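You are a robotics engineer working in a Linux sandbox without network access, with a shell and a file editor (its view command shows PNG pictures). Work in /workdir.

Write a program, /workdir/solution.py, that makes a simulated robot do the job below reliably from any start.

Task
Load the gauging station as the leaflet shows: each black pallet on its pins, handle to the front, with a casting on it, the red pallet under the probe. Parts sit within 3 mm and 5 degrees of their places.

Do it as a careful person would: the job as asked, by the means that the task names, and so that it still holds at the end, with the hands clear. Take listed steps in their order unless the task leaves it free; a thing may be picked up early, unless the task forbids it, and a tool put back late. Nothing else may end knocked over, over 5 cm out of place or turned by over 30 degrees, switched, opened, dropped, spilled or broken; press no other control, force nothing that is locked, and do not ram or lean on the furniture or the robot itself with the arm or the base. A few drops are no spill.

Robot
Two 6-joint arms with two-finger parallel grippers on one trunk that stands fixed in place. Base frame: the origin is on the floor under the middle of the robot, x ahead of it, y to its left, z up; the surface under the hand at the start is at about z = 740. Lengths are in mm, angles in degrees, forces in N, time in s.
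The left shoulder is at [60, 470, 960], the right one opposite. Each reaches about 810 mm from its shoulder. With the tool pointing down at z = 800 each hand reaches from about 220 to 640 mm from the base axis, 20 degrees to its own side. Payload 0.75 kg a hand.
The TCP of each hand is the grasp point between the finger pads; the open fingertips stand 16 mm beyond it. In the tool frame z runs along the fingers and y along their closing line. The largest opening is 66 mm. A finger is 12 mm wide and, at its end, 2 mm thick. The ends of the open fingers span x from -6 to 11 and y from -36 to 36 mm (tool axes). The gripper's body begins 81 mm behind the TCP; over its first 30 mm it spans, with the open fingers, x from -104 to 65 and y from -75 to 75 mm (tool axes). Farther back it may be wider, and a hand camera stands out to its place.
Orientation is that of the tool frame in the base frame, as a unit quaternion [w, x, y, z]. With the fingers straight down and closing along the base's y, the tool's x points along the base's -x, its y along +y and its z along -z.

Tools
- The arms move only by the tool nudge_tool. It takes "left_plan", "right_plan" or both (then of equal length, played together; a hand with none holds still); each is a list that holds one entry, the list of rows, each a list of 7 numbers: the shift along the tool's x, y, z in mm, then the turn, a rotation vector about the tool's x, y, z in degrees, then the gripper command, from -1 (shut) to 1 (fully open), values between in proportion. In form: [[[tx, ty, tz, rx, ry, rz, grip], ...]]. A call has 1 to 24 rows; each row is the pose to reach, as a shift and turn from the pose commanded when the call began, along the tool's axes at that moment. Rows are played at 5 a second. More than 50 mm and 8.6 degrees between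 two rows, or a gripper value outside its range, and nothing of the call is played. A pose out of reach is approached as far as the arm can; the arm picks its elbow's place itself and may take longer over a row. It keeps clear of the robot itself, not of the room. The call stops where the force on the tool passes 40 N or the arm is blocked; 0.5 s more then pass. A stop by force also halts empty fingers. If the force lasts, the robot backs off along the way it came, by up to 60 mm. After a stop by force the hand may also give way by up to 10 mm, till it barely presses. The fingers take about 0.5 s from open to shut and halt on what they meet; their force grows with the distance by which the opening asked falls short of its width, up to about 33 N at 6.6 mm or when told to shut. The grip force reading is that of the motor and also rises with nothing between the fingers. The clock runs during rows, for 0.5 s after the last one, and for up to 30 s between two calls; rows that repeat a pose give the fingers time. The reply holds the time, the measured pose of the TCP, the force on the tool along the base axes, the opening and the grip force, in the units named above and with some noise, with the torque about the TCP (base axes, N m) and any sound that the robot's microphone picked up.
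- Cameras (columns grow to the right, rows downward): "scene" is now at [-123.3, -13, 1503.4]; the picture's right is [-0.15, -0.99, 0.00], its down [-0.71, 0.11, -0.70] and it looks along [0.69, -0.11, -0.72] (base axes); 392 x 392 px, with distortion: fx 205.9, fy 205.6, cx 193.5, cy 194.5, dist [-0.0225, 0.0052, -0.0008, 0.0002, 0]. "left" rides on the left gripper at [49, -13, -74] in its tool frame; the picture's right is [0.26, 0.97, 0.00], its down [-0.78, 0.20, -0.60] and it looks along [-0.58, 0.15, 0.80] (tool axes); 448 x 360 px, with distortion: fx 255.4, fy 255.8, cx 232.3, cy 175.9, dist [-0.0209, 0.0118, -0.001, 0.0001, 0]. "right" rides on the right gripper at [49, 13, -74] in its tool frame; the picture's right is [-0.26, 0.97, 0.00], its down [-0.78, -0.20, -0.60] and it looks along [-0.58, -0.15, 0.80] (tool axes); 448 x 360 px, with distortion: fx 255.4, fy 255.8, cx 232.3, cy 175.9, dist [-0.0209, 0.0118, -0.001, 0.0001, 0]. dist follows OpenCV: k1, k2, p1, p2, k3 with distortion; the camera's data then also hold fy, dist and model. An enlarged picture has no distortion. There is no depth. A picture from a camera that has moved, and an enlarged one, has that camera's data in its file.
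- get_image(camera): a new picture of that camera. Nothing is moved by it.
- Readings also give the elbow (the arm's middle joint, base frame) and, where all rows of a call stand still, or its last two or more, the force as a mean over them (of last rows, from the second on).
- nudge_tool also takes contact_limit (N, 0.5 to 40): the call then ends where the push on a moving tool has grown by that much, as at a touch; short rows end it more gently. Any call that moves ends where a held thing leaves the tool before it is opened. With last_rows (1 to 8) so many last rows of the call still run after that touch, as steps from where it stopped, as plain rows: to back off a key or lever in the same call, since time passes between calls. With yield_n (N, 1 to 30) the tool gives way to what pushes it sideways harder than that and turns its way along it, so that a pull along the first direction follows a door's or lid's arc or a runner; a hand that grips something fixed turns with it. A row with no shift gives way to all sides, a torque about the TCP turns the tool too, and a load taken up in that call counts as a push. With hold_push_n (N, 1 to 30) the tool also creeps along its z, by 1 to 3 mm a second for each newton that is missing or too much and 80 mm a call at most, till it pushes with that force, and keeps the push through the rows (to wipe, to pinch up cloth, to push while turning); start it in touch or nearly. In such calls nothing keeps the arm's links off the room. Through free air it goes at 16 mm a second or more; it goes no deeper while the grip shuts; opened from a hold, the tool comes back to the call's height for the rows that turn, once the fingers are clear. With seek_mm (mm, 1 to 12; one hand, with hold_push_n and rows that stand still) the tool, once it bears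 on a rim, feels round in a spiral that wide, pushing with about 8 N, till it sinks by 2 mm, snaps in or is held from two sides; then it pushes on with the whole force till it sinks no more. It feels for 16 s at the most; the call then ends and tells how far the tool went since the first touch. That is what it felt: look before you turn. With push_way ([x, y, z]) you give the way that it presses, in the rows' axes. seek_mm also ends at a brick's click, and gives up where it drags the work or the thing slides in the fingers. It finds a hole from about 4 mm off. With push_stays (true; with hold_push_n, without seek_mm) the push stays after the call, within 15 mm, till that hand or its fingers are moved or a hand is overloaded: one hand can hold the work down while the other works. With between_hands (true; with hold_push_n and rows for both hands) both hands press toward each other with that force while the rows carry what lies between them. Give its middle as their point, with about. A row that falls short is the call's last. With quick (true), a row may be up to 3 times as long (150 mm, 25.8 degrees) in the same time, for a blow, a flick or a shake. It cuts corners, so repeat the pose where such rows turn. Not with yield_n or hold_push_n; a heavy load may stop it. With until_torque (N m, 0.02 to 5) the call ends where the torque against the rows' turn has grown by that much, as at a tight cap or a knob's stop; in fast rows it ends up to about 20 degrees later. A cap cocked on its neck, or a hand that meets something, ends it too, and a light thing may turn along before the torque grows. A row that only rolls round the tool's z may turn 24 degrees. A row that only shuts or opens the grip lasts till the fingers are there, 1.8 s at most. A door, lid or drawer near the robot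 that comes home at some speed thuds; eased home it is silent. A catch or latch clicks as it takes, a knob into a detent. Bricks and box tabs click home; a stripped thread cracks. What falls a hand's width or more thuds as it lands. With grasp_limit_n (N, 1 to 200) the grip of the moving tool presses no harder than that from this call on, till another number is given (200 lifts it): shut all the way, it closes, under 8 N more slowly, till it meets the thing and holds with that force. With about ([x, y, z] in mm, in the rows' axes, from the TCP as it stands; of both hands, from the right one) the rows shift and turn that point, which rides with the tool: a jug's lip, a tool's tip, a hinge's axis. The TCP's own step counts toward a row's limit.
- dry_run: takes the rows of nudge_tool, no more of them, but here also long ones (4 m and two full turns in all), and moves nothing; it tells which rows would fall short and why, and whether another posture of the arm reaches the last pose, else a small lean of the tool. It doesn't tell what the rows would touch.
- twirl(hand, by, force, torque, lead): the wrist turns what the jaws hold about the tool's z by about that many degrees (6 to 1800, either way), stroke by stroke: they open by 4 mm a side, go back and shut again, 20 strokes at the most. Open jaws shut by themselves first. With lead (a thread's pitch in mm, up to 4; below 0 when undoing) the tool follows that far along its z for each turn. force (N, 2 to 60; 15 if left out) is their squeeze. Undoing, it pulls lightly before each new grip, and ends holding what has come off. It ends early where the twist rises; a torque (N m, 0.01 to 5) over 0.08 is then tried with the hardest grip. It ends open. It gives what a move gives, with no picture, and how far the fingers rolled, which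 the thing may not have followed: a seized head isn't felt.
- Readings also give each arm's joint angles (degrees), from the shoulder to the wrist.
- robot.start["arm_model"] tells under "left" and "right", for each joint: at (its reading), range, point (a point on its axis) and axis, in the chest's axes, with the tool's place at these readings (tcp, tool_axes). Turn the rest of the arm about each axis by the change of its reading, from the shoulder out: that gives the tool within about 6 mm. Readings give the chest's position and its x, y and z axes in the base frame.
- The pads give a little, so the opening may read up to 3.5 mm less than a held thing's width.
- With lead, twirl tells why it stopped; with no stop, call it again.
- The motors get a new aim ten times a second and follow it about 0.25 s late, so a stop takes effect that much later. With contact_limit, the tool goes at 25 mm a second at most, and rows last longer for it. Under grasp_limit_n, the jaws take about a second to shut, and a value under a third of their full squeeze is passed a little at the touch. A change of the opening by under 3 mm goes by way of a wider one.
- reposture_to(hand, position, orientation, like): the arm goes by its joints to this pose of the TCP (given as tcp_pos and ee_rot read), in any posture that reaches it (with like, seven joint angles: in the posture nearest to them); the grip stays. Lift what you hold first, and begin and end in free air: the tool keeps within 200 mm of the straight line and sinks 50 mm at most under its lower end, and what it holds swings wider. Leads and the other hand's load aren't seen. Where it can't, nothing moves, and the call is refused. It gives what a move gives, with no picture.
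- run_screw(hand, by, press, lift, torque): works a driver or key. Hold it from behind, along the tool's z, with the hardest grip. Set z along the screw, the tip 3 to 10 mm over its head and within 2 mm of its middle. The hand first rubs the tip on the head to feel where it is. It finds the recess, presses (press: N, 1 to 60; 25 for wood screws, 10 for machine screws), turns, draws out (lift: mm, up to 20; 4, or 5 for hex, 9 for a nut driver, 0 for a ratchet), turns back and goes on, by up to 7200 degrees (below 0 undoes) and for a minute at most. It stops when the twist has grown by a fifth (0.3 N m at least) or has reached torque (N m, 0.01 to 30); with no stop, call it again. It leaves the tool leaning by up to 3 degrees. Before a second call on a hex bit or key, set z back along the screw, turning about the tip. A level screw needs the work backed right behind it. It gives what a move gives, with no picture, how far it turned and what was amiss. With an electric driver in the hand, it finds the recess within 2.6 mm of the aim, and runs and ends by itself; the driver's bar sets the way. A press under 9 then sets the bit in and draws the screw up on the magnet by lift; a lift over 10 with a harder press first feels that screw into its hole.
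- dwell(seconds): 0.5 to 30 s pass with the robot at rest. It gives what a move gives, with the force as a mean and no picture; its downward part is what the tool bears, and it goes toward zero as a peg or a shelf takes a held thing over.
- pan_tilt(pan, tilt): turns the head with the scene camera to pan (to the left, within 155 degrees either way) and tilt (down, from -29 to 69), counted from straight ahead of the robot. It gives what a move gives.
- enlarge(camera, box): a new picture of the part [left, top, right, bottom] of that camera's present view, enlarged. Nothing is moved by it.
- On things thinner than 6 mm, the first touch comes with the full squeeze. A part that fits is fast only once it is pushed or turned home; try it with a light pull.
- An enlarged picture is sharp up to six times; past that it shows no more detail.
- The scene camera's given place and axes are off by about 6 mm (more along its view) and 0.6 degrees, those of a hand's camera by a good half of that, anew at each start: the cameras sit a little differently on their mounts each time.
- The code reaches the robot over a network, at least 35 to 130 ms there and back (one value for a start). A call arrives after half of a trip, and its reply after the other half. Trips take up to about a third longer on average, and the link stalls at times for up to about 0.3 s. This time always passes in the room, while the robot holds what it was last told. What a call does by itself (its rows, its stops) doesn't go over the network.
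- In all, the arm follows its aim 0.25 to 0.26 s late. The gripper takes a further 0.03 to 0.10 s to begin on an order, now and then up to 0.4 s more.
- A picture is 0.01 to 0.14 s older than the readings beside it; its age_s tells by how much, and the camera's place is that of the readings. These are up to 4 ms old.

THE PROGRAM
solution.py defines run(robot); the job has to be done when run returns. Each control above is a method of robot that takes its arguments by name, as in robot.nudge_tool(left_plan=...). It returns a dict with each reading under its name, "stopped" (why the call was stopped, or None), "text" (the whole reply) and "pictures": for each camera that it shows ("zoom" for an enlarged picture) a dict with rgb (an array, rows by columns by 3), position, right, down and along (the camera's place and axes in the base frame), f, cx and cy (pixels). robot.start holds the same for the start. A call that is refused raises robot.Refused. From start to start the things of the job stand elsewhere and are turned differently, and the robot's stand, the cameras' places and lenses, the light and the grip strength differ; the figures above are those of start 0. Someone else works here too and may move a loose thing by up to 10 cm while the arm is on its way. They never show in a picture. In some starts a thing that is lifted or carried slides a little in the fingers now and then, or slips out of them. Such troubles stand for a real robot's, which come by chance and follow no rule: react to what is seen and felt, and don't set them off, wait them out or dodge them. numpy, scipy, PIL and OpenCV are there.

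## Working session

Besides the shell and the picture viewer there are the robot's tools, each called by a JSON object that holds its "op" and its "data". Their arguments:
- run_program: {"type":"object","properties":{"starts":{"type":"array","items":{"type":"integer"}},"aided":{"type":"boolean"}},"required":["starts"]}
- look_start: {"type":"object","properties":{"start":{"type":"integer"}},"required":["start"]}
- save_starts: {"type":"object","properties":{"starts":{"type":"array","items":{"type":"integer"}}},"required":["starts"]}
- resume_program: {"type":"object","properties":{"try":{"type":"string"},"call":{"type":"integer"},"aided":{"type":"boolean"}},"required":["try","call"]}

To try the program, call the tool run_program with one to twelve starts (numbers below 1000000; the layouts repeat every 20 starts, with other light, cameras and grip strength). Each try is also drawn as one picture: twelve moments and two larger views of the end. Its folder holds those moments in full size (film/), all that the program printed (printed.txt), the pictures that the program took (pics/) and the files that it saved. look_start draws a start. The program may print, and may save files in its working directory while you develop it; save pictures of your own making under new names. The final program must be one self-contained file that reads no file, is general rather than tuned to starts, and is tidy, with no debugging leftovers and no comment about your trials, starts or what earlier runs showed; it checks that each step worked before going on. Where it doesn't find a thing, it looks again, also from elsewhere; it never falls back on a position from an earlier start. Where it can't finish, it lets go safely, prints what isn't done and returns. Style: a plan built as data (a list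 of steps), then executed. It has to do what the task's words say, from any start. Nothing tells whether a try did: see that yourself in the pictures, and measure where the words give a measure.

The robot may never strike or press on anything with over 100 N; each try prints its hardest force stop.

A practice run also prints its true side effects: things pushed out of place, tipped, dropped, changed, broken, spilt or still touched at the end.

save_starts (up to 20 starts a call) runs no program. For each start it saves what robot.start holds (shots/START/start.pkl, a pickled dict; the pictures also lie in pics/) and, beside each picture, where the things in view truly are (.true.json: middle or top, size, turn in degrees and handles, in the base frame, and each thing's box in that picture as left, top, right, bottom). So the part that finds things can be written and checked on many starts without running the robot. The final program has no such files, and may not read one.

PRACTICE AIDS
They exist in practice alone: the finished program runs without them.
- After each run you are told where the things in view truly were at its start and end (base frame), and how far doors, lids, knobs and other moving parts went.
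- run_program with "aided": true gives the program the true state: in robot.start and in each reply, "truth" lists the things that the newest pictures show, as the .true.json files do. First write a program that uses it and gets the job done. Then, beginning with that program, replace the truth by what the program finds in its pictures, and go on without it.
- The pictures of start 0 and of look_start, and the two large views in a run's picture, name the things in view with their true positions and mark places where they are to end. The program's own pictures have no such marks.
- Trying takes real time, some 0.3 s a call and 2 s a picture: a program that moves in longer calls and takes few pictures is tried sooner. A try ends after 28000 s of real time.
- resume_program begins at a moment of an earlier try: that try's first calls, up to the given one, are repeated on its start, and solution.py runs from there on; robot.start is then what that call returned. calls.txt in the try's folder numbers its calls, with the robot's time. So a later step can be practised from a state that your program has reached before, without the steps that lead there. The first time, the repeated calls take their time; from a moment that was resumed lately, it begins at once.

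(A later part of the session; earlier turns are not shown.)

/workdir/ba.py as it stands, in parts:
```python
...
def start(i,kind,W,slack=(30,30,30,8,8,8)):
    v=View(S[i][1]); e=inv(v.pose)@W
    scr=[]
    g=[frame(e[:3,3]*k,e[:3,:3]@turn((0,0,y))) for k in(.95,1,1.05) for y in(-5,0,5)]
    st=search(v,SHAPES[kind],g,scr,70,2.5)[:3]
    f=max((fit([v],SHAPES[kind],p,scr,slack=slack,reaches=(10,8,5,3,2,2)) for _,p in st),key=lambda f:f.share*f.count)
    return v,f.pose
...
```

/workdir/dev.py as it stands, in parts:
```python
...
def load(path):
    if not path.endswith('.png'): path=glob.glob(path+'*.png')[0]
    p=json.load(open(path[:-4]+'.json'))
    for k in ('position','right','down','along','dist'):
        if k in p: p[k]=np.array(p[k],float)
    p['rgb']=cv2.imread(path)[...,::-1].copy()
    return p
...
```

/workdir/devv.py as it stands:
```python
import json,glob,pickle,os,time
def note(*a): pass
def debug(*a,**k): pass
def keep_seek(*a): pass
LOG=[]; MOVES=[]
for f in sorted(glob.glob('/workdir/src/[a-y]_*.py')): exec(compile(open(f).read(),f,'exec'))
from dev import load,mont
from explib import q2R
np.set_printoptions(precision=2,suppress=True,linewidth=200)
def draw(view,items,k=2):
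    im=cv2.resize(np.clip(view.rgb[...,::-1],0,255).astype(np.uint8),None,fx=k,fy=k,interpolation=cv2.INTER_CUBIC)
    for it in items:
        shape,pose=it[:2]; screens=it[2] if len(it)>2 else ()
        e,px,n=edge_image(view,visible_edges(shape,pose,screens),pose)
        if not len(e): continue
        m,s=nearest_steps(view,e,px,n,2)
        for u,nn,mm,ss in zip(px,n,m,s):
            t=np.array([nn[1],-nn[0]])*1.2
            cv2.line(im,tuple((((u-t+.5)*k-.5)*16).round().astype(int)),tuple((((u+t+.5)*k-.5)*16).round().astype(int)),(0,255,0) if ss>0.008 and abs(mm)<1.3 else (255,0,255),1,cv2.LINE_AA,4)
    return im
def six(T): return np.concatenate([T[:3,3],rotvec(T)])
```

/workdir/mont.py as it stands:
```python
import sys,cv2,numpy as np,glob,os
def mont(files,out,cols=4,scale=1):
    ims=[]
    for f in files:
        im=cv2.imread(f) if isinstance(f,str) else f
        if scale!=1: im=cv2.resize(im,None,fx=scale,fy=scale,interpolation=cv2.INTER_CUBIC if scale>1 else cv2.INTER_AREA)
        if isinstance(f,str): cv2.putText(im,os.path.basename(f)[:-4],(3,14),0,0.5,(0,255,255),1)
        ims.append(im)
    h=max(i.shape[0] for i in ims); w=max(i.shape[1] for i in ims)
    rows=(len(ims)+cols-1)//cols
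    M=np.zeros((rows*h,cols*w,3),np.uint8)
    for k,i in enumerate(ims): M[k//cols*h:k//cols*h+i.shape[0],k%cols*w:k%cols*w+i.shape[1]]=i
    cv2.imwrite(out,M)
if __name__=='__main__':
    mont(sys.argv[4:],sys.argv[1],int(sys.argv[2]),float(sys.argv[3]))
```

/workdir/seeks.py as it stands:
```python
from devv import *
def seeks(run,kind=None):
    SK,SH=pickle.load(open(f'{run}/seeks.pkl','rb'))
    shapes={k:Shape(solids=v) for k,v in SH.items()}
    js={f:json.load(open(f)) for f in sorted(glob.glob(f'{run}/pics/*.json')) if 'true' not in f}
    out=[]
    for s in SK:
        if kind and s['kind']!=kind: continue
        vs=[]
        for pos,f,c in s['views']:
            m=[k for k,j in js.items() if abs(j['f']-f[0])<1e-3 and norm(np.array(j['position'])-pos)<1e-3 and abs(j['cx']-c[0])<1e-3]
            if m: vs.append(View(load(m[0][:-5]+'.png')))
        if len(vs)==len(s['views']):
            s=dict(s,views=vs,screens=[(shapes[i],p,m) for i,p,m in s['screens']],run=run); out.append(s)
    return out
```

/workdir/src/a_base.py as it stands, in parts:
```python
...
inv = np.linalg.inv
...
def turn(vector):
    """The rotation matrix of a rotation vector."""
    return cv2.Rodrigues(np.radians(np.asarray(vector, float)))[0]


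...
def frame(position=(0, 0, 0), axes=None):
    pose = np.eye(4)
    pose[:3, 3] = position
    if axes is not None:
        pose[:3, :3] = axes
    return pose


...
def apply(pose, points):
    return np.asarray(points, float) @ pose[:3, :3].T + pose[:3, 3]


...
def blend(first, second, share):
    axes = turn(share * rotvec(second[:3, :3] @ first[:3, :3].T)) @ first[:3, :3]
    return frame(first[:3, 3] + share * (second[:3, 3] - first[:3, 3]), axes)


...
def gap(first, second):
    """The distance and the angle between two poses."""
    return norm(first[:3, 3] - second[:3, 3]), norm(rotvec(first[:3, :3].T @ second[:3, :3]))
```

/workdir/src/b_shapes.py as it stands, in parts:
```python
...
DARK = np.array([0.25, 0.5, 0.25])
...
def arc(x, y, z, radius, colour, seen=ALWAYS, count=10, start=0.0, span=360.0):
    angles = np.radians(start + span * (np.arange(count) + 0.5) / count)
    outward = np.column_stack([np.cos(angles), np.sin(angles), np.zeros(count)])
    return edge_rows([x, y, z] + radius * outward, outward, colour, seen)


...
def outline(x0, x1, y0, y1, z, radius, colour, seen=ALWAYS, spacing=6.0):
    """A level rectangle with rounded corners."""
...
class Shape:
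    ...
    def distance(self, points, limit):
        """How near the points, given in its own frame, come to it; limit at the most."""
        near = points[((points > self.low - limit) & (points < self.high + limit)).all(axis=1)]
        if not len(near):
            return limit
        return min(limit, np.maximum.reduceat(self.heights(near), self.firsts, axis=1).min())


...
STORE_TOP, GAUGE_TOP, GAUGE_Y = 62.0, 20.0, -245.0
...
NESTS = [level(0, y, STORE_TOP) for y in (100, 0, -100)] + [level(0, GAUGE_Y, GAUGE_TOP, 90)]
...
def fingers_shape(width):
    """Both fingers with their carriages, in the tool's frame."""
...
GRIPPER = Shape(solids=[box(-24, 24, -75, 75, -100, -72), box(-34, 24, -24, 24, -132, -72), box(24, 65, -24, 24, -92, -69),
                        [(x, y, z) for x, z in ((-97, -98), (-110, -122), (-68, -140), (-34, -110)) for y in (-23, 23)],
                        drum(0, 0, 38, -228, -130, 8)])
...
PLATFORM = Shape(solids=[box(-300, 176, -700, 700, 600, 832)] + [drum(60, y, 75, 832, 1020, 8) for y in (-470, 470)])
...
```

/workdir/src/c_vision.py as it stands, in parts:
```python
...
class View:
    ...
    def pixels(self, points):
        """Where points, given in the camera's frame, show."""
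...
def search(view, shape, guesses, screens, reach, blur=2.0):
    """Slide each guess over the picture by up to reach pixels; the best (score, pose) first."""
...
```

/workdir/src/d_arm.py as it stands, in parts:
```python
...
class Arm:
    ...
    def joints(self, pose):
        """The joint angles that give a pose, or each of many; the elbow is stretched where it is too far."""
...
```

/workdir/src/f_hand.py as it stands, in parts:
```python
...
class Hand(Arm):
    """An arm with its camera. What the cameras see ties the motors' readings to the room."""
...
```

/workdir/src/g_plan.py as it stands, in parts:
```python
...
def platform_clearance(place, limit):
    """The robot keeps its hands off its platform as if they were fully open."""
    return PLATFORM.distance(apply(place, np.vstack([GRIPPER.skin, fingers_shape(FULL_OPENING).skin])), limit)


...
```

```bash
cd /workdir && grep -v "corr\|   off" runs/046_start112/dbg.txt | cut -c1-170 | awk '/casting in the middle nest/{f=1} f' | grep -v "^check.* 0\.[0-9] 0\.[0-9]$" | head -170
```

```text
===== a casting in the middle nest 460 call 228
move casting right 0.23 grip z [-0.64  0.   -0.77] at 8.0 seat
56 right casting where it was 0.95/133
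57 right casting where it was 1.00/132
   at grip [ 0.02 -1.39  0.64  0.06 -0.05  0.29]
   width 54.0
58 left station where it was 0.78/214
59 left casting 0.78/114
60 left station where it was 0.75/394
61 left casting 0.95/121
62 left casting 0.94/115
   LOAD [-0.56  1.02 39.31  0.33 -0.24  0.05] shift [12.48  1.12 -0.09] twist [-1.98  0.01 -0.69]
63 left casting 0.90/119
   LOAD [ 0.09  0.43 16.21  0.25  0.04 -0.27] shift [12.84  0.94  0.37] twist [-1.94 -0.16 -0.9 ]
64 left casting 0.89/109
   LOAD [-0.76 -1.32  2.52 -0.14  0.18  0.39] shift [12.96  1.28  1.16] twist [-1.87  0.31 -0.37]
65 left casting 0.87/103
   LOAD [-0.32 -0.88  2.57 -0.28  0.03  0.25] shift [12.96  1.13  1.33] twist [-1.85  0.72 -0.17]
66 left casting 0.89/125
   FINAL [-0.14 -0.8   2.17 -0.1   0.03  0.12]
TROUBLE the casting doesn't sit right
check station 0.87 93 2.4 0.8
check leaflet 0.69 71 3.3 2.5
check black 0.87 93 1.1 0.5
check black 0.91 133 1.1 0.7
check black 0.79 78 1.2 0.7
check casting 0.94 108 1.9 0.6
check casting 0.93 102 1.2 0.7
67 survey 
things s l t r b b b c c c
===== a casting in the middle nest 590 call 274
move casting left 0.28 grip z [ 0.5   0.   -0.87] at -2.0 seat
68 left casting where it was 0.89/133
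69 left casting where it was 0.89/132
   at grip [-0.84 -0.51 -1.24  0.32  0.07 -0.2 ]
   width 54.3
70 right station where it was 0.84/226
71 right casting 0.93/102
72 right station where it was 0.90/437
73 right casting 0.95/105
74 right casting 0.89/97
   LOAD [ 0.95 -0.19 46.9  -0.27 -0.14  0.39] shift [ 4.29 10.48 -0.12] twist [-0.32  2.74 -0.71]
75 right casting 0.96/100
   LOAD [ 1.84 -2.19 21.38 -0.08 -0.05 -0.01] shift [ 4.42 10.92  0.67] twist [-0.27  3.05 -0.55]
76 right casting 0.93/96
   LOAD [ 1.09 -0.31 21.58 -0.3  -0.22 -0.2 ] shift [ 4.59 10.9   0.96] twist [-0.26  3.13 -0.69]
77 right casting 0.96/108
   LOAD [ 4.98 -4.14 21.14  0.1   0.15 -1.58] shift [ 4.45 10.96  2.14] twist [ 1.01  5.2  -1.96]
78 right casting 0.95/98
   LOAD [ 2.36 -1.15 21.28 -0.24 -0.13  0.  ] shift [ 4.71 11.13  1.96] twist [ 1.01  5.76 -1.94]
79 right casting 0.96/100
   LOAD [ 2.53 -1.22 21.16 -0.05  0.01 -0.34] shift [ 4.93 11.19  1.95] twist [ 1.13  6.37 -1.95]
80 right casting 0.96/98
   LOAD [ 2.08 -0.57 21.14 -0.17 -0.04 -0.54] shift [ 4.96 11.3   1.93] twist [ 1.11  6.93 -2.02]
81 right casting 0.97/100
   LOAD [ 2.15 -0.6  21.2  -0.14 -0.09 -0.36] shift [ 5.11 11.35  2.09] twist [ 1.22  7.46 -2.17]
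82 right casting 0.96/99
   LOAD [ 2.1  -0.55 21.05  0.01  0.01 -0.23] shift [ 5.11 11.43  1.94] twist [ 1.24  7.93 -2.06]
83 right casting 0.96/100
   LOAD [ 2.24 -0.66 21.11  0.02 -0.08 -0.39] shift [ 5.2  11.52  2.1 ] twist [ 1.25  8.45 -2.1 ]
84 right casting 0.97/101
   LOAD [ 1.79 -0.57 21.21 -0.02 -0.03 -0.47] shift [ 5.28 11.63  2.4 ] twist [ 1.32  9.01 -2.16]
85 right casting 0.95/97
   LOAD [ 1.72 -0.38 21.01  0.03 -0.02 -0.27] shift [ 5.11 11.79  2.2 ] twist [ 1.6  9.6 -2. ]
86 right casting 0.95/98
   LOAD [ 2.02 -0.75 21.12  0.    0.01 -0.24] shift [ 5.22 11.73  2.51] twist [ 1.49 10.14 -2.12]
87 right casting 0.95/99
   LOAD [ 2.05 -0.79 21.19  0.02 -0.06 -0.21] shift [ 5.33 11.78  2.68] twist [ 1.63 10.9  -2.06]
88 right casting 0.95/99
   LOAD [ 2.06 -0.74 21.24  0.02 -0.05 -0.29] shift [ 5.54 12.14  3.63] twist [ 1.88 11.78 -2.19]
89 right casting 0.97/101
   LOAD [ 2.07 -0.73 21.22  0.04 -0.06 -0.22] shift [ 5.64 12.23  3.61] twist [ 1.9  12.39 -2.11]
90 right casting 0.96/100
   LOAD [ 2.07 -0.73 21.18  0.04 -0.04 -0.35] shift [ 5.75 12.34  3.67] twist [ 1.88 13.13 -2.13]
TROUBLE the casting doesn't go in
check station 0.87 93 2.4 0.8
check leaflet 0.69 71 3.3 2.5
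check black 0.87 93 1.2 0.5
check black 0.92 134 1.1 0.7
check black 0.79 78 1.2 0.7
check casting 0.94 110 2.5 1.8
check casting 1.0 132 1.0 2.3
check casting 0.92 101 1.2 0.6
91 survey 
things s l t r b b b c c c
===== a casting in the middle nest 787 call 346
move casting left 0.25 grip z [-0.17  0.   -0.98] at 4.0 seat
92 left casting where it was 0.97/128
93 left casting where it was 0.87/115
   at grip [ 0.63  0.23 -1.74  0.03 -0.09  0.36]
   width 53.2
94 right station where it was 0.89/283
95 right casting 0.96/92
96 right station where it was 0.87/488
97 right casting 0.94/92
98 right casting 0.94/103
   LOAD [-0.42  0.28 41.14 -0.02 -0.02  0.24] shift [6.3  8.46 3.23] twist [-1.24  1.85 -2.41]
99 right casting 0.97/102
   LOAD [-1.03  1.62 24.13  0.49  0.24  0.51] shift [6.12 8.77 3.5 ] twist [-1.18  1.91 -2.11]
100 right casting 0.98/89
   LOAD [-0.83  0.68 20.95  0.33  0.13 -0.09] shift [5.86 9.   3.53] twist [-1.07  2.26 -2.02]
101 right casting 0.97/87
   LOAD [-3.11  2.16 21.2   0.8   0.22  0.19] shift [6.01 9.26 3.66] twist [-0.72  3.43 -2.03]
102 right casting 0.97/90
   LOAD [-1.68  0.96 21.45  0.61  0.44 -0.03] shift [5.91 9.01 3.91] twist [-0.78  3.45 -1.93]
103 right casting 0.95/87
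   LOAD [-1.24  0.92 21.45  0.46  0.45 -0.14] shift [5.66 8.91 4.1 ] twist [-0.75  3.56 -1.93]
104 right casting 0.97/87
   LOAD [-2.76  1.57 21.23  0.98  0.37  0.22] shift [5.81 9.1  3.79] twist [-0.8   4.67 -1.78]
105 right casting 0.98/90
   LOAD [-1.74  1.14 21.55  0.2   0.51 -0.21] shift [5.74 9.01 4.1 ] twist [-0.61  4.77 -1.88]
106 right casting 0.99/90
   LOAD [-1.95  1.24 21.3   0.29  0.64 -0.14] shift [5.81 9.04 4.04] twist [-0.69  4.76 -1.82]
107 right casting 0.97/88
   LOAD [-1.49  0.89 21.54  0.1   0.45 -0.28] shift [5.81 9.03 3.99] twist [-0.73  4.84 -1.97]
108 right casting 0.96/89
   LOAD [-1.66  0.97 21.36  0.11  0.46 -0.37] shift [5.98 8.97 3.91] twist [-0.74  4.94 -2.06]
109 right casting 0.94/87
   LOAD [-1.69  0.98 21.24  0.12  0.62 -0.19] shift [5.96 8.94 3.98] twist [-0.74  5.01 -2.  ]
110 right casting 0.97/89
   LOAD [-1.64  0.82 21.37  0.35  0.55 -0.12] shift [6.03 8.98 4.02] twist [-0.74  5.07 -2.03]
111 right casting 0.97/90
   LOAD [-1.53  0.8  21.36  0.33  0.55 -0.09] shift [5.92 8.88 4.01] twist [-0.72  5.2  -2.  ]
112 right casting 0.97/89
   LOAD [-1.35  0.81 21.6   0.34  0.57  0.01] shift [5.83 8.87 4.14] twist [-0.85  5.29 -1.92]
STOP call 396 clock: 875.1 | left_tcp_pos: [456.5, 31.7, 860.3] | left_ee_rot: [-0.002, 0.989, 0.016, 0.149] | left_force: [-4.9, 3.0, 1.6] | left_ft_torque: [-0.05, 0.01
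113 right casting 0.97/87
   LOAD [-2.57  1.34 21.62  0.59  0.26 -0.05] shift [6.26 9.33 4.09] twist [-0.66  6.86 -1.84]
114 right casting 0.93/86
   LOAD [-1.92  0.99 21.68  0.44  0.45 -0.12] shift [6.24 9.23 4.13] twist [-0.73  6.79 -1.92]
115 right casting 0.96/87
   LOAD [-1.14  0.86 21.95  0.47  0.29  0.03] shift [6.51 9.46 3.82] twist [-0.76  6.72 -1.88]
116 right casting 0.89/81
   LOAD [-2.54  2.11 21.28  0.97  0.58  0.21] shift [6.32 9.77 3.63] twist [-0.68  7.7  -1.81]
117 right casting 0.89/84
   LOAD [-2.23  2.32 21.56  0.3   0.57 -0.32] shift [6.22 9.67 3.91] twist [-0.71  7.73 -1.89]
TROUBLE the casting doesn't go in
check station 0.87 93 2.4 0.8
check leaflet 0.69 71 3.3 2.5
check tray 0.69 41 1.1 0.3
check black 0.85 92 1.0 0.4
check black 0.92 134 1.1 0.7
check black 0.79 78 1.2 0.7
check casting 0.94 109 2.2 5.3
check casting 1.0 132 0.8 2.3
check casting 0.92 101 1.2 0.7
118 survey 
things s l t r b b b c c
===== a casting in the middle nest 975 call 425
move casting left 0.3 grip z [ 0.5   0.   -0.87] at -2.0 seat
119 left casting where it was 0.86/133
120 left casting where it was 0.85/127
   at grip [-1.02 -0.08 -0.08 -0.18  0.17  0.02]
   width 54.4
121 right station where it was 0.82/234
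122 right casting 0.88/128
123 right station where it was 0.80/409
124 right casting 0.98/143
125 right casting 0.97/145
   LOAD [-0.34 -2.01 41.96 -0.31  0.5  -0.5 ] shift [6.61 9.69 3.57] twist [-0.27  0.31 -1.04]
126 right casting 0.96/146
   LOAD [ 2.05  1.25 21.08  0.25  0.06  0.15] shift [7.21 9.89 3.67] twist [ 0.38  0.45 -0.9 ]
127 right casting 0.96/144
   LOAD [ 1.96  0.71 21.19  0.11 -0.04 -0.25] shift [7.33 9.87 3.68] twist [ 1.05  0.66 -0.94]
128 right casting 0.94/141
   LOAD [ 0.91  0.71 20.73  0.12 -0.24  0.14] shift [ 7.35 10.05  3.21] twist [ 1.43  0.84 -1.  ]
129 right casting 0.97/147
   LOAD [ 3.89  1.7  20.99  0.05  0.57 -1.04] shift [ 7.73 10.4   5.01] twist [ 3.85  2.63 -2.17]
130 right casting 0.94/140
   LOAD [-1.59  1.07 21.37  0.19 -0.52 -0.09] shift [ 7.63 10.48  4.84] twist [ 3.61  2.46 -2.03]
```

```bash
cd /workdir && python3 mont.py view/m.png 2 1 runs/046_start104/d098.jpg runs/046_start104/d099.jpg runs/046_start104/d111.jpg runs/046_start104/d110.jpg; for s in 101 104 105 109 112 113; do echo $s; grep FINAL runs/046_start$s/dbg.txt; done; for s in 101 105 113; do echo $s; grep -v "^check\|corr\|   off" runs/046_start$s/dbg.txt | awk '/the red pallet/{f=1} f' | cut -c1-120; done
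```

```text
101
   FINAL [ 0.39  0.05 -0.79  0.2   0.03 -0.21]
   FINAL [ 0.31 -0.89 -0.37 -0.06 -0.31 -0.14]
   FINAL [ 0.44  0.24 -0.59 -0.42 -0.15  0.33]
   FINAL [ 0.01 -0.23 -0.52 -0.2   0.03 -0.05]
   FINAL [-0.1  -0.39 -0.15  0.    0.07 -0.06]
   FINAL [ 1.03 -0.65  0.41 -0.11  0.17 -1.49]
   FINAL [ 0.21 -0.03 -1.03  0.02 -0.13 -0.08]
104
   FINAL [-0.74 -0.91 -2.11  0.23  0.42 -0.14]
   FINAL [ 0.01 -0.72 -1.53  0.26  0.29 -0.04]
   FINAL [ 0.3   0.03 -0.2   0.25 -0.27 -0.26]
   FINAL [ 0.04 -0.12 -0.68 -0.08  0.    0.57]
   FINAL [ 1.01  0.01  0.72  0.19 -0.12 -0.73]
   FINAL [ 0.68 -1.17  0.08  0.27  0.13 -0.1 ]
   FINAL [ 0.11  0.37  2.07 -0.26  0.14  0.43]
105
   FINAL [-0.07  0.1  -1.43  0.19  0.29  0.01]
   FINAL [-0.06 -0.71  0.11 -0.02 -0.07  0.07]
   FINAL [ 0.63 -0.23 -0.91 -0.35 -0.02  0.16]
   FINAL [ 0.79 -0.34  1.04  0.09 -0.09  0.16]
   FINAL [ 0.05 -0.3   0.34 -0.18 -0.07  0.56]
   FINAL [ 0.37 -0.15  0.07 -0.2  -0.08 -0.28]
   FINAL [ 0.59 -0.07 -1.16  0.06  0.03  0.42]
109
   FINAL [ 0.47 -0.57  0.53 -0.12  0.08  0.05]
   FINAL [ 0.37 -0.15  0.1  -0.34  0.09 -0.02]
112
   FINAL [ 0.52 -0.46 -1.52  0.36  0.25 -0.16]
   FINAL [ 1.02 -0.42 -0.49 -0.1  -0.13  0.09]
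   FINAL [ 0.13 -0.63  0.33 -0.56 -0.15  0.05]
   FINAL [-0.22  0.65  0.53  0.1   0.09  0.08]
   FINAL [-0.14 -0.8   2.17 -0.1   0.03  0.12]
113
   FINAL [ 0.11 -0.43 -1.    0.25  0.24 -0.39]
   FINAL [ 0.13 -1.05 -0.02 -0.31 -0.24 -0.04]
   FINAL [ 0.78 -1.06 -0.07 -0.41 -0.31 -0.26]
   FINAL [-0.9   0.39  0.26  0.13  0.06 -0.09]
   FINAL [-0.52 -0.3   0.46 -0.07 -0.02  0.05]
   FINAL [ 0.32 -0.35  0.01 -0.2  -0.18 -0.11]
   FINAL [ 0.08 -0.24 -0.61  0.06 -0.21 -0.25]
101
===== the red pallet under the probe 771 call 337
move red right 0.09 grip z [ 0.29  0.   -0.96] at -73.0 seat
86 right red where it was 0.91/101
87 right red where it was 0.94/102
   at grip [-0.05  0.58  1.78  0.15 -0.08 -0.03]
   width 62.2
88 left station where it was 0.85/175
89 left red 1.00/37
90 left station where it was 0.90/285
91 left red 0.89/32
92 left red 0.89/34
   LOAD [-106.03   -1.37   31.11   -0.49    0.18   -0.09] shift [ 5.88  7.12 -5.5 ] twist [ 2.69  1.31 -2.46]
93 left red 0.68/70
   LOAD [-52.81   5.26  16.1    1.23   1.88  -1.35] shift [ 0.89 10.01 -0.34] twist [ 0.73  2.17 -4.  ]
94 left red 0.70/105
   LOAD [ 2.74  3.05 13.84  0.35 -0.69  0.47] shift [-1.16 12.32  1.17] twist [ 1.43  2.53 -3.47]
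95 left red 0.72/109
   LOAD [-0.35 -0.88 11.84 -0.07 -0.03 -0.13] shift [-1.25 12.7   1.44] twist [ 1.49  2.59 -3.54]
96 left red 0.65/95
   LOAD [ 1.61 -0.91 10.79  2.8  -2.36  0.93] shift [-1.51 13.2   2.71] twist [ 3.46  6.38 -2.55]
97 left red 0.65/101
   LOAD [-3.31 -5.07  9.45 -1.03  0.04 -0.37] shift [ 1.54  9.59 -0.43] twist [ 3.28  5.5  -2.6 ]
98 left red 0.67/101
   LOAD [-0.06  1.03 10.09  0.22  0.27 -0.01] shift [ 1.71  8.91 -0.45] twist [ 3.14  5.41 -2.6 ]
99 left red 0.76/106
   LOAD [-0.03 -0.17 -0.16 -0.39  0.15 -0.23] shift [ 1.67  8.99 -0.52] twist [ 3.16  5.24 -2.62]
100 left red 0.83/128
   FINAL [ 0.21 -0.03 -1.03  0.02 -0.13 -0.08]
101 survey 
things s l t r b b c c c b
105
===== the red pallet under the probe 585 call 260
move red right 0.08 grip z [ 0.29  0.   -0.96] at -73.0 seat
71 right red where it was 0.95/116
72 right red where it was 0.89/81
   at grip [ 0.11  0.31  2.01  0.19 -0.03 -0.28]
   width 62.2
73 left station where it was 0.94/106
74 left red 0.85/134
75 left station where it was 0.95/176
76 left red 0.72/113
77 left red 0.75/115
   LOAD [-106.78   -0.84   30.96    0.28   -0.1    -0.18] shift [ -5.63 -14.24  -4.95] twist [-2.62 -1.39  7.63]
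78 left red 0.71/86
   LOAD [-55.49  -0.67  14.54  -0.47  -0.14   0.21] shift [ -6.18 -13.65  -4.98] twist [-2.52 -1.8   7.94]
79 left red 0.75/86
   LOAD [ 1.29 -0.43 10.44 -0.06 -0.15 -0.31] shift [ -6.61 -13.    -4.93] twist [-2.61 -1.99  7.69]
80 left red 0.76/86
   LOAD [ 0.47 -0.33  5.86 -0.11 -2.98  0.65] shift [ -6.91 -13.2   -4.02] twist [-0.12 -2.07  8.05]
81 left red 0.75/86
   LOAD [ 0.42 -0.02  0.37  0.03 -0.18  0.44] shift [ -6.14 -13.75  -3.44] twist [-0.11 -1.87  8.1 ]
82 left red 0.77/89
   FINAL [ 0.59 -0.07 -1.16  0.06  0.03  0.42]
83 survey 
things s l t r b b b c c c
113
===== the red pallet under the probe 675 call 300
move red right 0.08 grip z [ 0.29  0.   -0.96] at -73.0 seat
78 right red where it was 0.92/123
79 right red where it was 0.93/115
   at grip [ 0.05  0.91  1.52  0.08 -0.13  0.29]
   width 62.3
80 left station where it was 0.82/118
81 left red 0.76/105
82 left station where it was 0.85/194
83 left red 0.68/94
84 left red 0.70/99
   LOAD [-105.75    1.57   29.33    0.3     0.05   -0.22] shift [ 8.77 14.71 -3.6 ] twist [-0.29 -0.65  1.88]
85 left red 0.64/70
   LOAD [-52.29   1.14  16.02  -0.37  -0.5    0.55] shift [ 7.83 16.28 -3.28] twist [ 0.12 -0.96  2.48]
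86 left red 0.68/93
   LOAD [ 1.37  0.83 11.75 -0.04 -0.02  0.04] shift [ 6.46 17.21 -2.64] twist [ 0.   -0.88  2.17]
87 left red 0.66/90
   LOAD [-0.19 -0.18 11.75  0.04 -0.09 -0.26] shift [ 6.44 17.12 -2.44] twist [-0.05 -0.96  2.19]
88 left red 0.68/86
   LOAD [ 0.05 -0.24 -0.13  0.03 -0.24 -0.32] shift [ 6.3  17.19 -2.41] twist [-0.01 -0.96  2.01]
89 left red 0.70/88
   FINAL [ 0.08 -0.24 -0.61  0.06 -0.21 -0.25]
90 survey 
things s t r b b c c c b l
```

View /workdir/view/m.png

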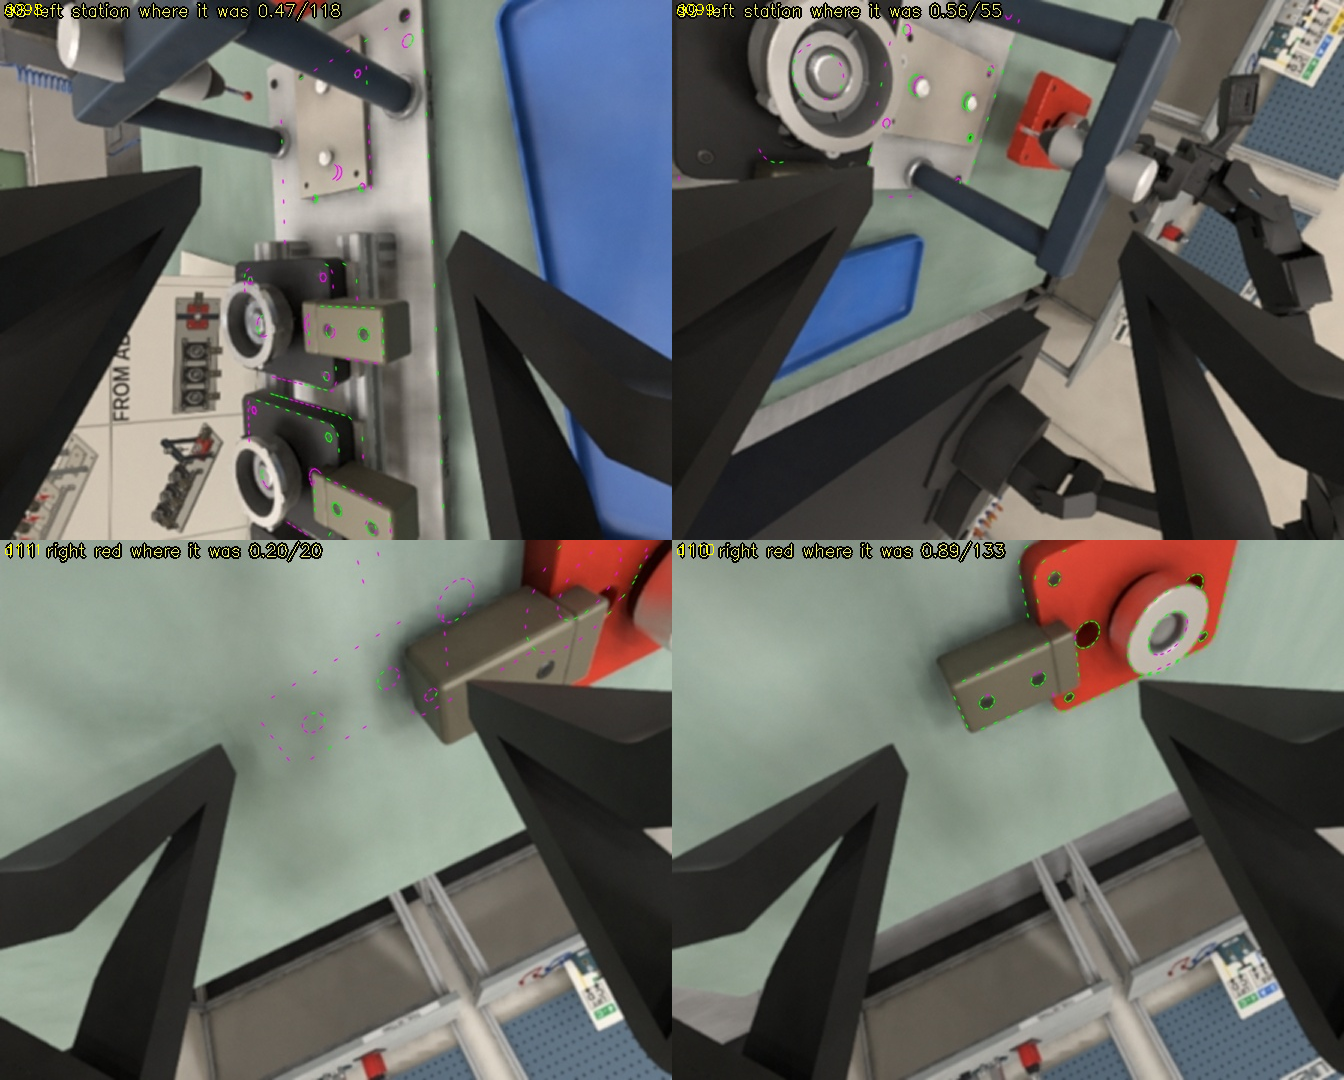

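```bash
cd /workdir && grep -v "corr\|   off" runs/046_start109/dbg.txt | cut -c1-150 | head -40; grep -h "LOST" runs/046_*/dbg.txt; python3 - <<'EOF'
import cv2,glob,re
d=[l.split()[0] for l in open('runs/046_start109/dbg.txt') if re.match(r'\d+ survey',l)]
print(d)
ims=[cv2.imread(f'runs/046_start109/d{int(n):03d}.jpg')[150:560,200:1000] for n in (d[0],d[1],d[-1])]
import numpy as np
cv2.imwrite('view/m.png',np.vstack(ims))
EOF
```

```text
left calibrate 0.9516129032258065 [-3.54  2.67 -0.9   0.14 -0.01 -0.2 ]
right calibrate 1.0 [ 0.13  1.71 -0.84 -0.17 -0.06  0.18]
1 survey 
things s l t r b b b c c c
===== a black pallet in the right nest 32 call 12
move black right 0.72 grip z [ 0.  0. -1.] at -69.0 seat
2 right black where it was 0.89/98
3 right black where it was 0.93/90
   at grip [ 0.86 -0.81  1.61 -0.22 -0.    0.06]
   width 57.7
STOP call 24 clock: 58.2 | left_tcp_pos: [329.9, 479.7, 1097.3] | left_ee_rot: [-0.003, 0.001, 1.0, -0.001] | left_force: [-0.6, 0.8, -1.1] | left_ft_
LOST at [395.09 -91.26 843.85  -0.58   0.34  23.7 ] width 0.0
TROUBLE the black isn't in the fingers
check station 0.95 311 7.2 1.2
check leaflet 0.61 63 4.0 0.9
check tray 0.12 7 0.7 0.7
check red 0.95 162 1.3 1.2
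check black 0.95 175 0.5 0.1
check black 0.94 155 0.9 0.4
check casting 0.26 34 0.6 0.1
check casting 0.33 44 1.5 0.5
check casting 0.27 35 2.3 0.7
4 survey 
things s r b b l t c c c
===== a black pallet in the right nest 90 call 36
move black left 0.64 grip z [-0.   -0.5  -0.87] at -69.0 seat
5 left black where it was 0.92/108
6 left black where it was 0.94/78
   at grip [-0.12  0.    1.15 -0.05 -0.11 -0.38]
   width 57.6
7 right station where it was 0.85/130
8 right black 0.94/144
9 right station where it was 0.81/154
10 right black 0.97/148
11 right black 0.96/152
   LOAD [-1.67  1.9  32.83  0.83  0.58 -0.22] shift [  0.62 -19.61  -4.8 ] twist [ 0.75 -3.36 -2.36]
12 right black 0.97/148
   LOAD [ 0.8  -4.6  23.85 -1.19 -0.74 -0.3 ] shift [  0.21 -19.69  -4.52] twist [ 0.76 -3.33 -2.23]
13 right black 0.97/151
   LOAD [ 0.67 -4.66 23.68 -0.98 -0.76 -0.63] shift [  0.33 -19.76  -4.58] twist [ 0.77 -3.44 -2.29]
LOST at [ 271.45 -510.41  739.52    0.01    0.12  120.12] width 63.6
LOST at [395.09 -91.26 843.85  -0.58   0.34  23.7 ] width 0.0
LOST at [299.86 241.45 801.71  -0.42  -0.94 -71.81] width 0.2
['1', '4', '20', '34']
```

View /workdir/view/m.png

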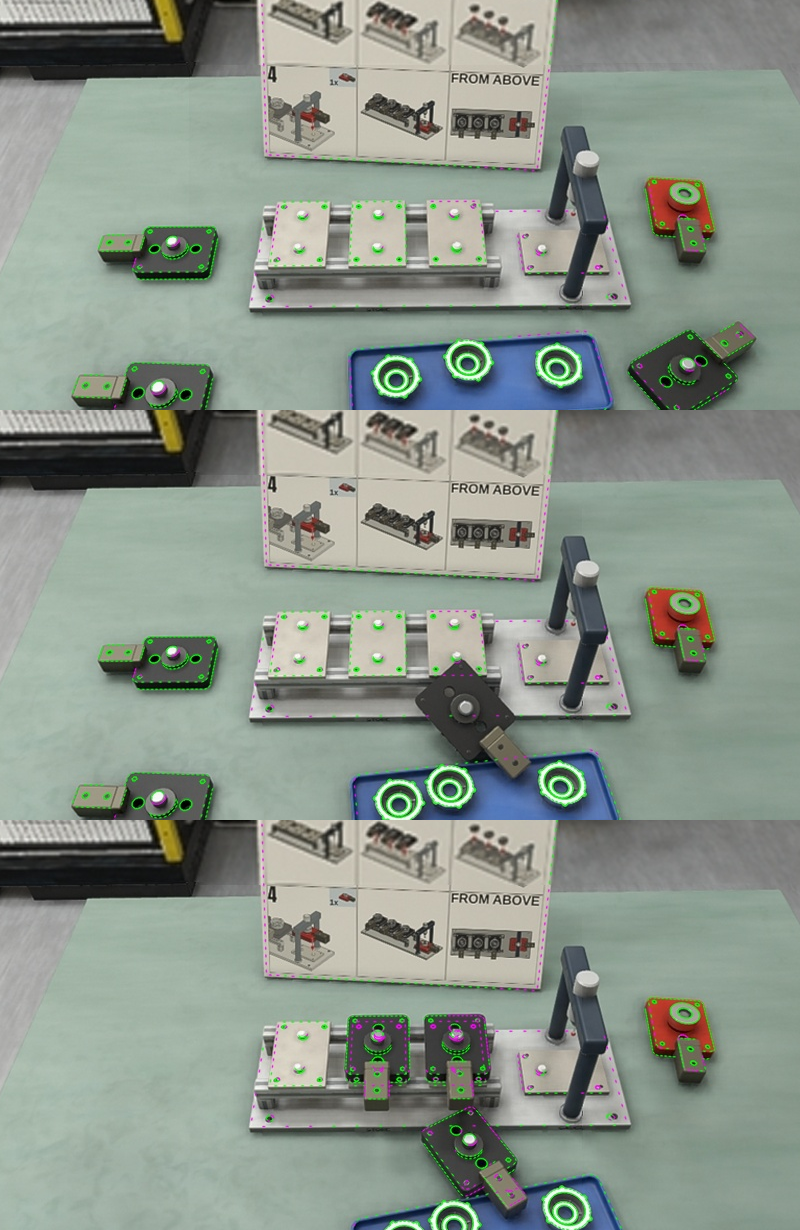

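```bash
cd /workdir && cat > g16.py <<'EOF'
from devv import *
import re
class Rb: start=pickle.load(open('shots/0/start.pkl','rb'))
H={n:Hand(Rb,n) for n in ('left','right')}
def P(r,n): return frame(r[n+'_tcp_pos'],Rotation.from_quat(np.roll(r[n+'_ee_rot'],-1)).as_matrix())
def parts(p):
    o=[]
    for h in GRIPPER.hulls+fingers_shape(66.0).hulls:
        o.append(PLATFORM.distance(apply(p,h.points),60))
    return np.array(o).round()
for f in sorted(glob.glob('runs/04*/calls.pkl')):
    C=pickle.load(open(f,'rb')); last={}
    for n,name,k,r in C:
        for side in H:
            if side+'_plan' in k and side in last and 'robot\'s body' in r['text']:
                m=re.search(r'row (\d+): the arm would meet the robot.s body; short by ([\d.]+)',r['text']); row=k[side+'_plan'][0][int(m[1])-1]
                st=last[side]; goal=st@frame(row[:3],turn(row[3:6])); d=gap(st,goal)[0]; stop=blend(st,goal,max(0,1-float(m[2])/d))
                print(f[5:18],n,name,side,'goal',goal[:3,3].round(),'z',goal[:3,2].round(2),'x',goal[:3,0].round(2),'short',m[2],'clr goal',round(platform_clearance(goal,60)),'stop',round(platform_clearance(stop,60)),parts(stop),'q',H[side].joints(stop).round())
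        for side in H:
            if side+'_tcp_pos' in r and name!='dry_run': last[side]=P(r,side)
EOF
python3 g16.py; grep -v "corr\|   off\|^check" runs/046_start101/dbg.txt | cut -c1-150 | sed -n 5,22p
```

```text
046_start101/ 18 dry_run right goal [ 241. -494.  762.] z [-0.17  0.27 -0.95] x [ 0.98  0.15 -0.14] short 16.0 clr goal 29 stop 39 [49. 45. 60. 39. 60. 48. 46. 57. 57.] q [-20.  11. 146.  18.  39. 136.]
046_start104/ 266 dry_run left goal [ 245. -106.  741.] z [ 0.03 -0.29 -0.96] x [ 0.19  0.94 -0.27] short 19.0 clr goal -11 stop -3 [-3. 39. 49. 41. 46.  6.  4. 60. 60.] q [-71.  55.  62.  -5.  47.  33.]
046_start104/ 282 nudge_tool left goal [237. -88. 775.] z [-0.08 -0.59 -0.8 ] x [-0.18 -0.78  0.6 ] short 5.0 clr goal -3 stop -1 [-1. 40. 40. 54. 49. 60. 60.  3.  2.] q [ -66.   44.   87.  -50.   24. -103.]
046_start104/ 284 dry_run left goal [ 236. -102.  751.] z [-0.07 -0.6  -0.79] x [-0.2  -0.77  0.6 ] short 38.0 clr goal -13 stop 0 [ 0. 42. 42. 56. 52. 60. 60.  5.  4.] q [ -66.   43.   88.  -51.   24. -102.]
046_start112/ 16 nudge_tool right goal [ 245. -462.  791.] z [-0.14  0.29 -0.95] x [ 0.99  0.02 -0.14] short 6.0 clr goal 19 stop 21 [55. 46. 60. 21. 60. 53. 53. 52. 51.] q [-13.   5. 148.  22.  41. 148.]
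046_start112/ 18 dry_run right goal [ 247. -460.  765.] z [-0.12  0.28 -0.95] x [ 0.99  0.02 -0.12] short 35.0 clr goal 18 stop 25 [59. 51. 60. 25. 60. 58. 58. 57. 56.] q [-13.   5. 148.  22.  41. 149.]
===== a black pallet in the right nest 46 call 12
move black right 0.55 grip z [ 0.29  0.17 -0.94] at -73.0 seat
2 right black where it was 0.96/134
3 right black where it was 0.94/135
TROUBLE the right hand can't reach the black that way
4 survey 
things s l t r b b b c c c
===== a black pallet in the right nest 105 call 29
move black right 0.52 grip z [-0.    0.17 -0.98] at -69.0 [ 272.28 -515.67]
5 right black where it was 0.97/116
6 right black where it was 0.93/74
   at grip [-0.03 -0.35  1.5  -0.31 -0.12  0.35]
   width 57.9
7 survey 
things s l t r b b c c c b
===== a black pallet in the right nest 155 call 53
move black right 0.92 grip z [ 0.    0.17 -0.98] at -69.0 seat
8 right black where it was 0.94/153
```

```bash
cd /workdir && cat > g17.py <<'EOF'
from devv import *
import re
def P(r,n): return frame(r[n+'_tcp_pos'],Rotation.from_quat(np.roll(r[n+'_ee_rot'],-1)).as_matrix())
out=[]
for f in sorted(glob.glob('runs/0[34]*/calls.pkl')):
    for n,name,k,r in pickle.load(open(f,'rb')):
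        for side,s in (('left',1),('right',-1)):
            if side+'_plan' in k and name=='nudge_tool':
                pts=apply(P(r,side),GRIPPER.skin); rr=np.hypot(pts[:,0]-60,pts[:,1]-470*s); i=rr.argmin()
                if rr[i]<150: out.append((rr[i].round(),f[5:17],n,side,pts[i].round(),'body' in r['text'],r[side+'_joint angles']))
for o in sorted(out,key=lambda o:o[0])[:14]: print(*o)
for goal,z,x in (([241,-494,762],[-.17,.27,-.95],[.98,.15,-.14]),([245,-462,791],[-.14,.29,-.95],[.99,.02,-.14])):
    T=frame(goal,np.column_stack([x,np.cross(z,x),z])); print(apply(T,GRIPPER.hulls[3].points).round())
EOF
python3 g17.py; python3 mont.py view/m.png 1 1 runs/046_start112/film/$(ls runs/046_start112/film | head -1); ls runs/046_start112/film;  grep -v "corr\|   off\|^check" runs/046_start101/dbg.txt | cut -c1-150 | sed -n 23,32p
```

```text
99.0 046_start112 16 right [ 159. -477.  937.] True [-12.7, 4.3, 0.0, 147.7, 21.9, 41.5, 149.2]
101.0 046_start112 20 right [ 160. -484.  975.] False [-14.5, -3.5, 0.0, 145.3, 18.2, 51.7, 152.6]
108.0 046_start112 14 right [ 167. -483.  984.] False [-12.8, -2.8, 0.0, 143.3, 17.4, 55.0, 153.9]
111.0 046_start101 16 right [ 156. -526.  927.] False [-20.7, 7.9, 0.0, 145.6, 17.3, 42.3, 137.2]
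113.0 046_start113 269 right [ 155. -410. 1296.] False [28.7, -38.0, 0.0, 118.0, 0.4, 76.4, 55.7]
114.0 046_start101 14 right [ 166. -511.  984.] False [-18.5, -1.9, 0.0, 142.1, 14.6, 56.5, 148.5]
118.0 046_start101 20 right [ 161. -532.  964.] False [-21.6, 0.4, 0.0, 143.1, 14.5, 52.0, 139.9]
118.0 046_start105 103 left [162. 412. 966.] False [20.0, -19.4, 0.0, 149.3, 14.2, 46.4, 98.7]
127.0 046_start104 324 right [ 187. -473. 1041.] False [22.6, -14.9, 0.0, 138.9, -7.4, 64.4, 148.8]
137.0 046_start104 350 right [ 131. -353. 1080.] False [52.9, -20.5, 0.0, 150.4, -42.4, 38.1, 84.5]
137.0 046_start112 38 right [ 197. -475.  847.] False [3.9, 9.3, 0.0, 148.6, 3.5, 29.7, 2.1]
137.0 046_start112 39 right [ 197. -475.  847.] False [4.0, 9.3, 0.0, 148.6, 3.5, 29.7, 2.1]
138.0 046_start101 38 right [ 198. -474.  849.] False [-5.2, 9.8, 0.0, 147.6, -1.2, 31.3, -10.7]
138.0 046_start101 39 right [ 198. -473.  849.] False [-5.0, 9.8, 0.0, 147.6, -1.3, 31.4, -10.4]
[[ 160. -513.  875.]
 [ 165. -557.  862.]
 [ 152. -521.  900.]
 [ 156. -565.  887.]
 [ 196. -520.  911.]
 [ 201. -564.  898.]
 [ 224. -507.  878.]
 [ 229. -551.  865.]]
[[ 163. -470.  904.]
 [ 162. -514.  891.]
 [ 154. -477.  929.]
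 [ 153. -522.  916.]
 [ 198. -482.  940.]
 [ 197. -526.  927.]
 [ 227. -472.  907.]
 [ 226. -517.  894.]]
00_0s.png
01_48s.png
02_92s.png
03_143s.png
04_208s.png
05_291s.png
06_445s.png
07_587s.png
08_704s.png
09_822s.png
10_987s.png
11_1082s.png
9 right black where it was 0.92/130
   at grip [ 0.87 -0.71 -0.45  0.05 -0.07  0.04]
   width 63.6
LOST at [ 271.45 -510.41  739.52    0.01    0.12  120.12] width 63.6
TROUBLE the black isn't in the fingers
10 survey 
things s l t r b b c c c b
===== a black pallet in the right nest 208 call 75
move black right 0.72 grip z [ 0.  0. -1.] at -69.0 seat
11 right black where it was 0.92/105
```

View /workdir/view/m.png

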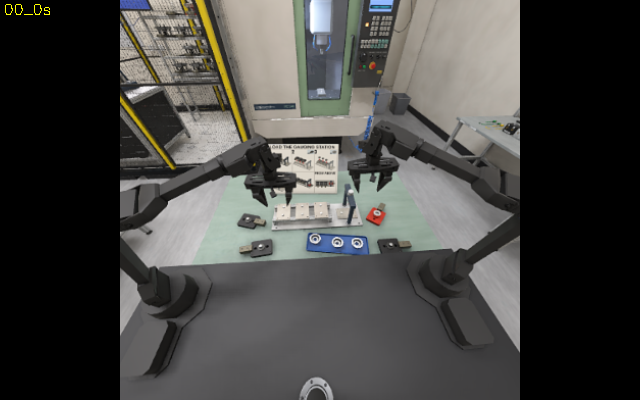

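```bash
cd /workdir && cat > g18.py <<'EOF'
from seeks import *
ims=[]; D=[]
for s in (101,105,113):
    S=seeks(f'runs/046_start{s}')
    red=[i for i,x in enumerate(S) if x['kind']=='red'][0]
    for x in S[red-1:red+2]:
        if x['kind'].startswith('station') and len(x['views'])==2:
            st=x['pose']@inv(NESTS[3]); D.append((x['views'][1],st))
    for x in S:
        if x['kind'].startswith('station') and len(x['views'])==2 and x['n']<12 and s!=101:
            D.append((x['views'][1],x['pose']@inv(NESTS[2]))); break
pickle.dump(D,open('bridge.pkl','wb'))
for v,st in D[:4]:
    im=cv2.resize(v.rgb[...,::-1].astype(np.uint8),None,fx=1.6,fy=1.6,interpolation=cv2.INTER_CUBIC)
    E=np.vstack([outline(-78,78,GAUGE_Y-13,GAUGE_Y+13,z,2,DARK,spacing=4) for z in (138,165)]+[arc(x,GAUGE_Y,z,r,DARK,count=20) for x in (-64,64) for z,r in ((20,11),(12,15),(80,11))]+[arc(0,GAUGE_Y,z,r,DARK,count=16) for z,r in ((188,13),(93,3))])
    for u in v.pixels(apply(st,E[:,:3])): cv2.circle(im,tuple((((u+.5)*1.6-.5)*16).astype(int)),10,(0,255,0),-1,cv2.LINE_AA,4)
    ims.append(im)
mont(ims,'view/m.png',2)
EOF
python3 g18.py
```

```text
(no output)
```

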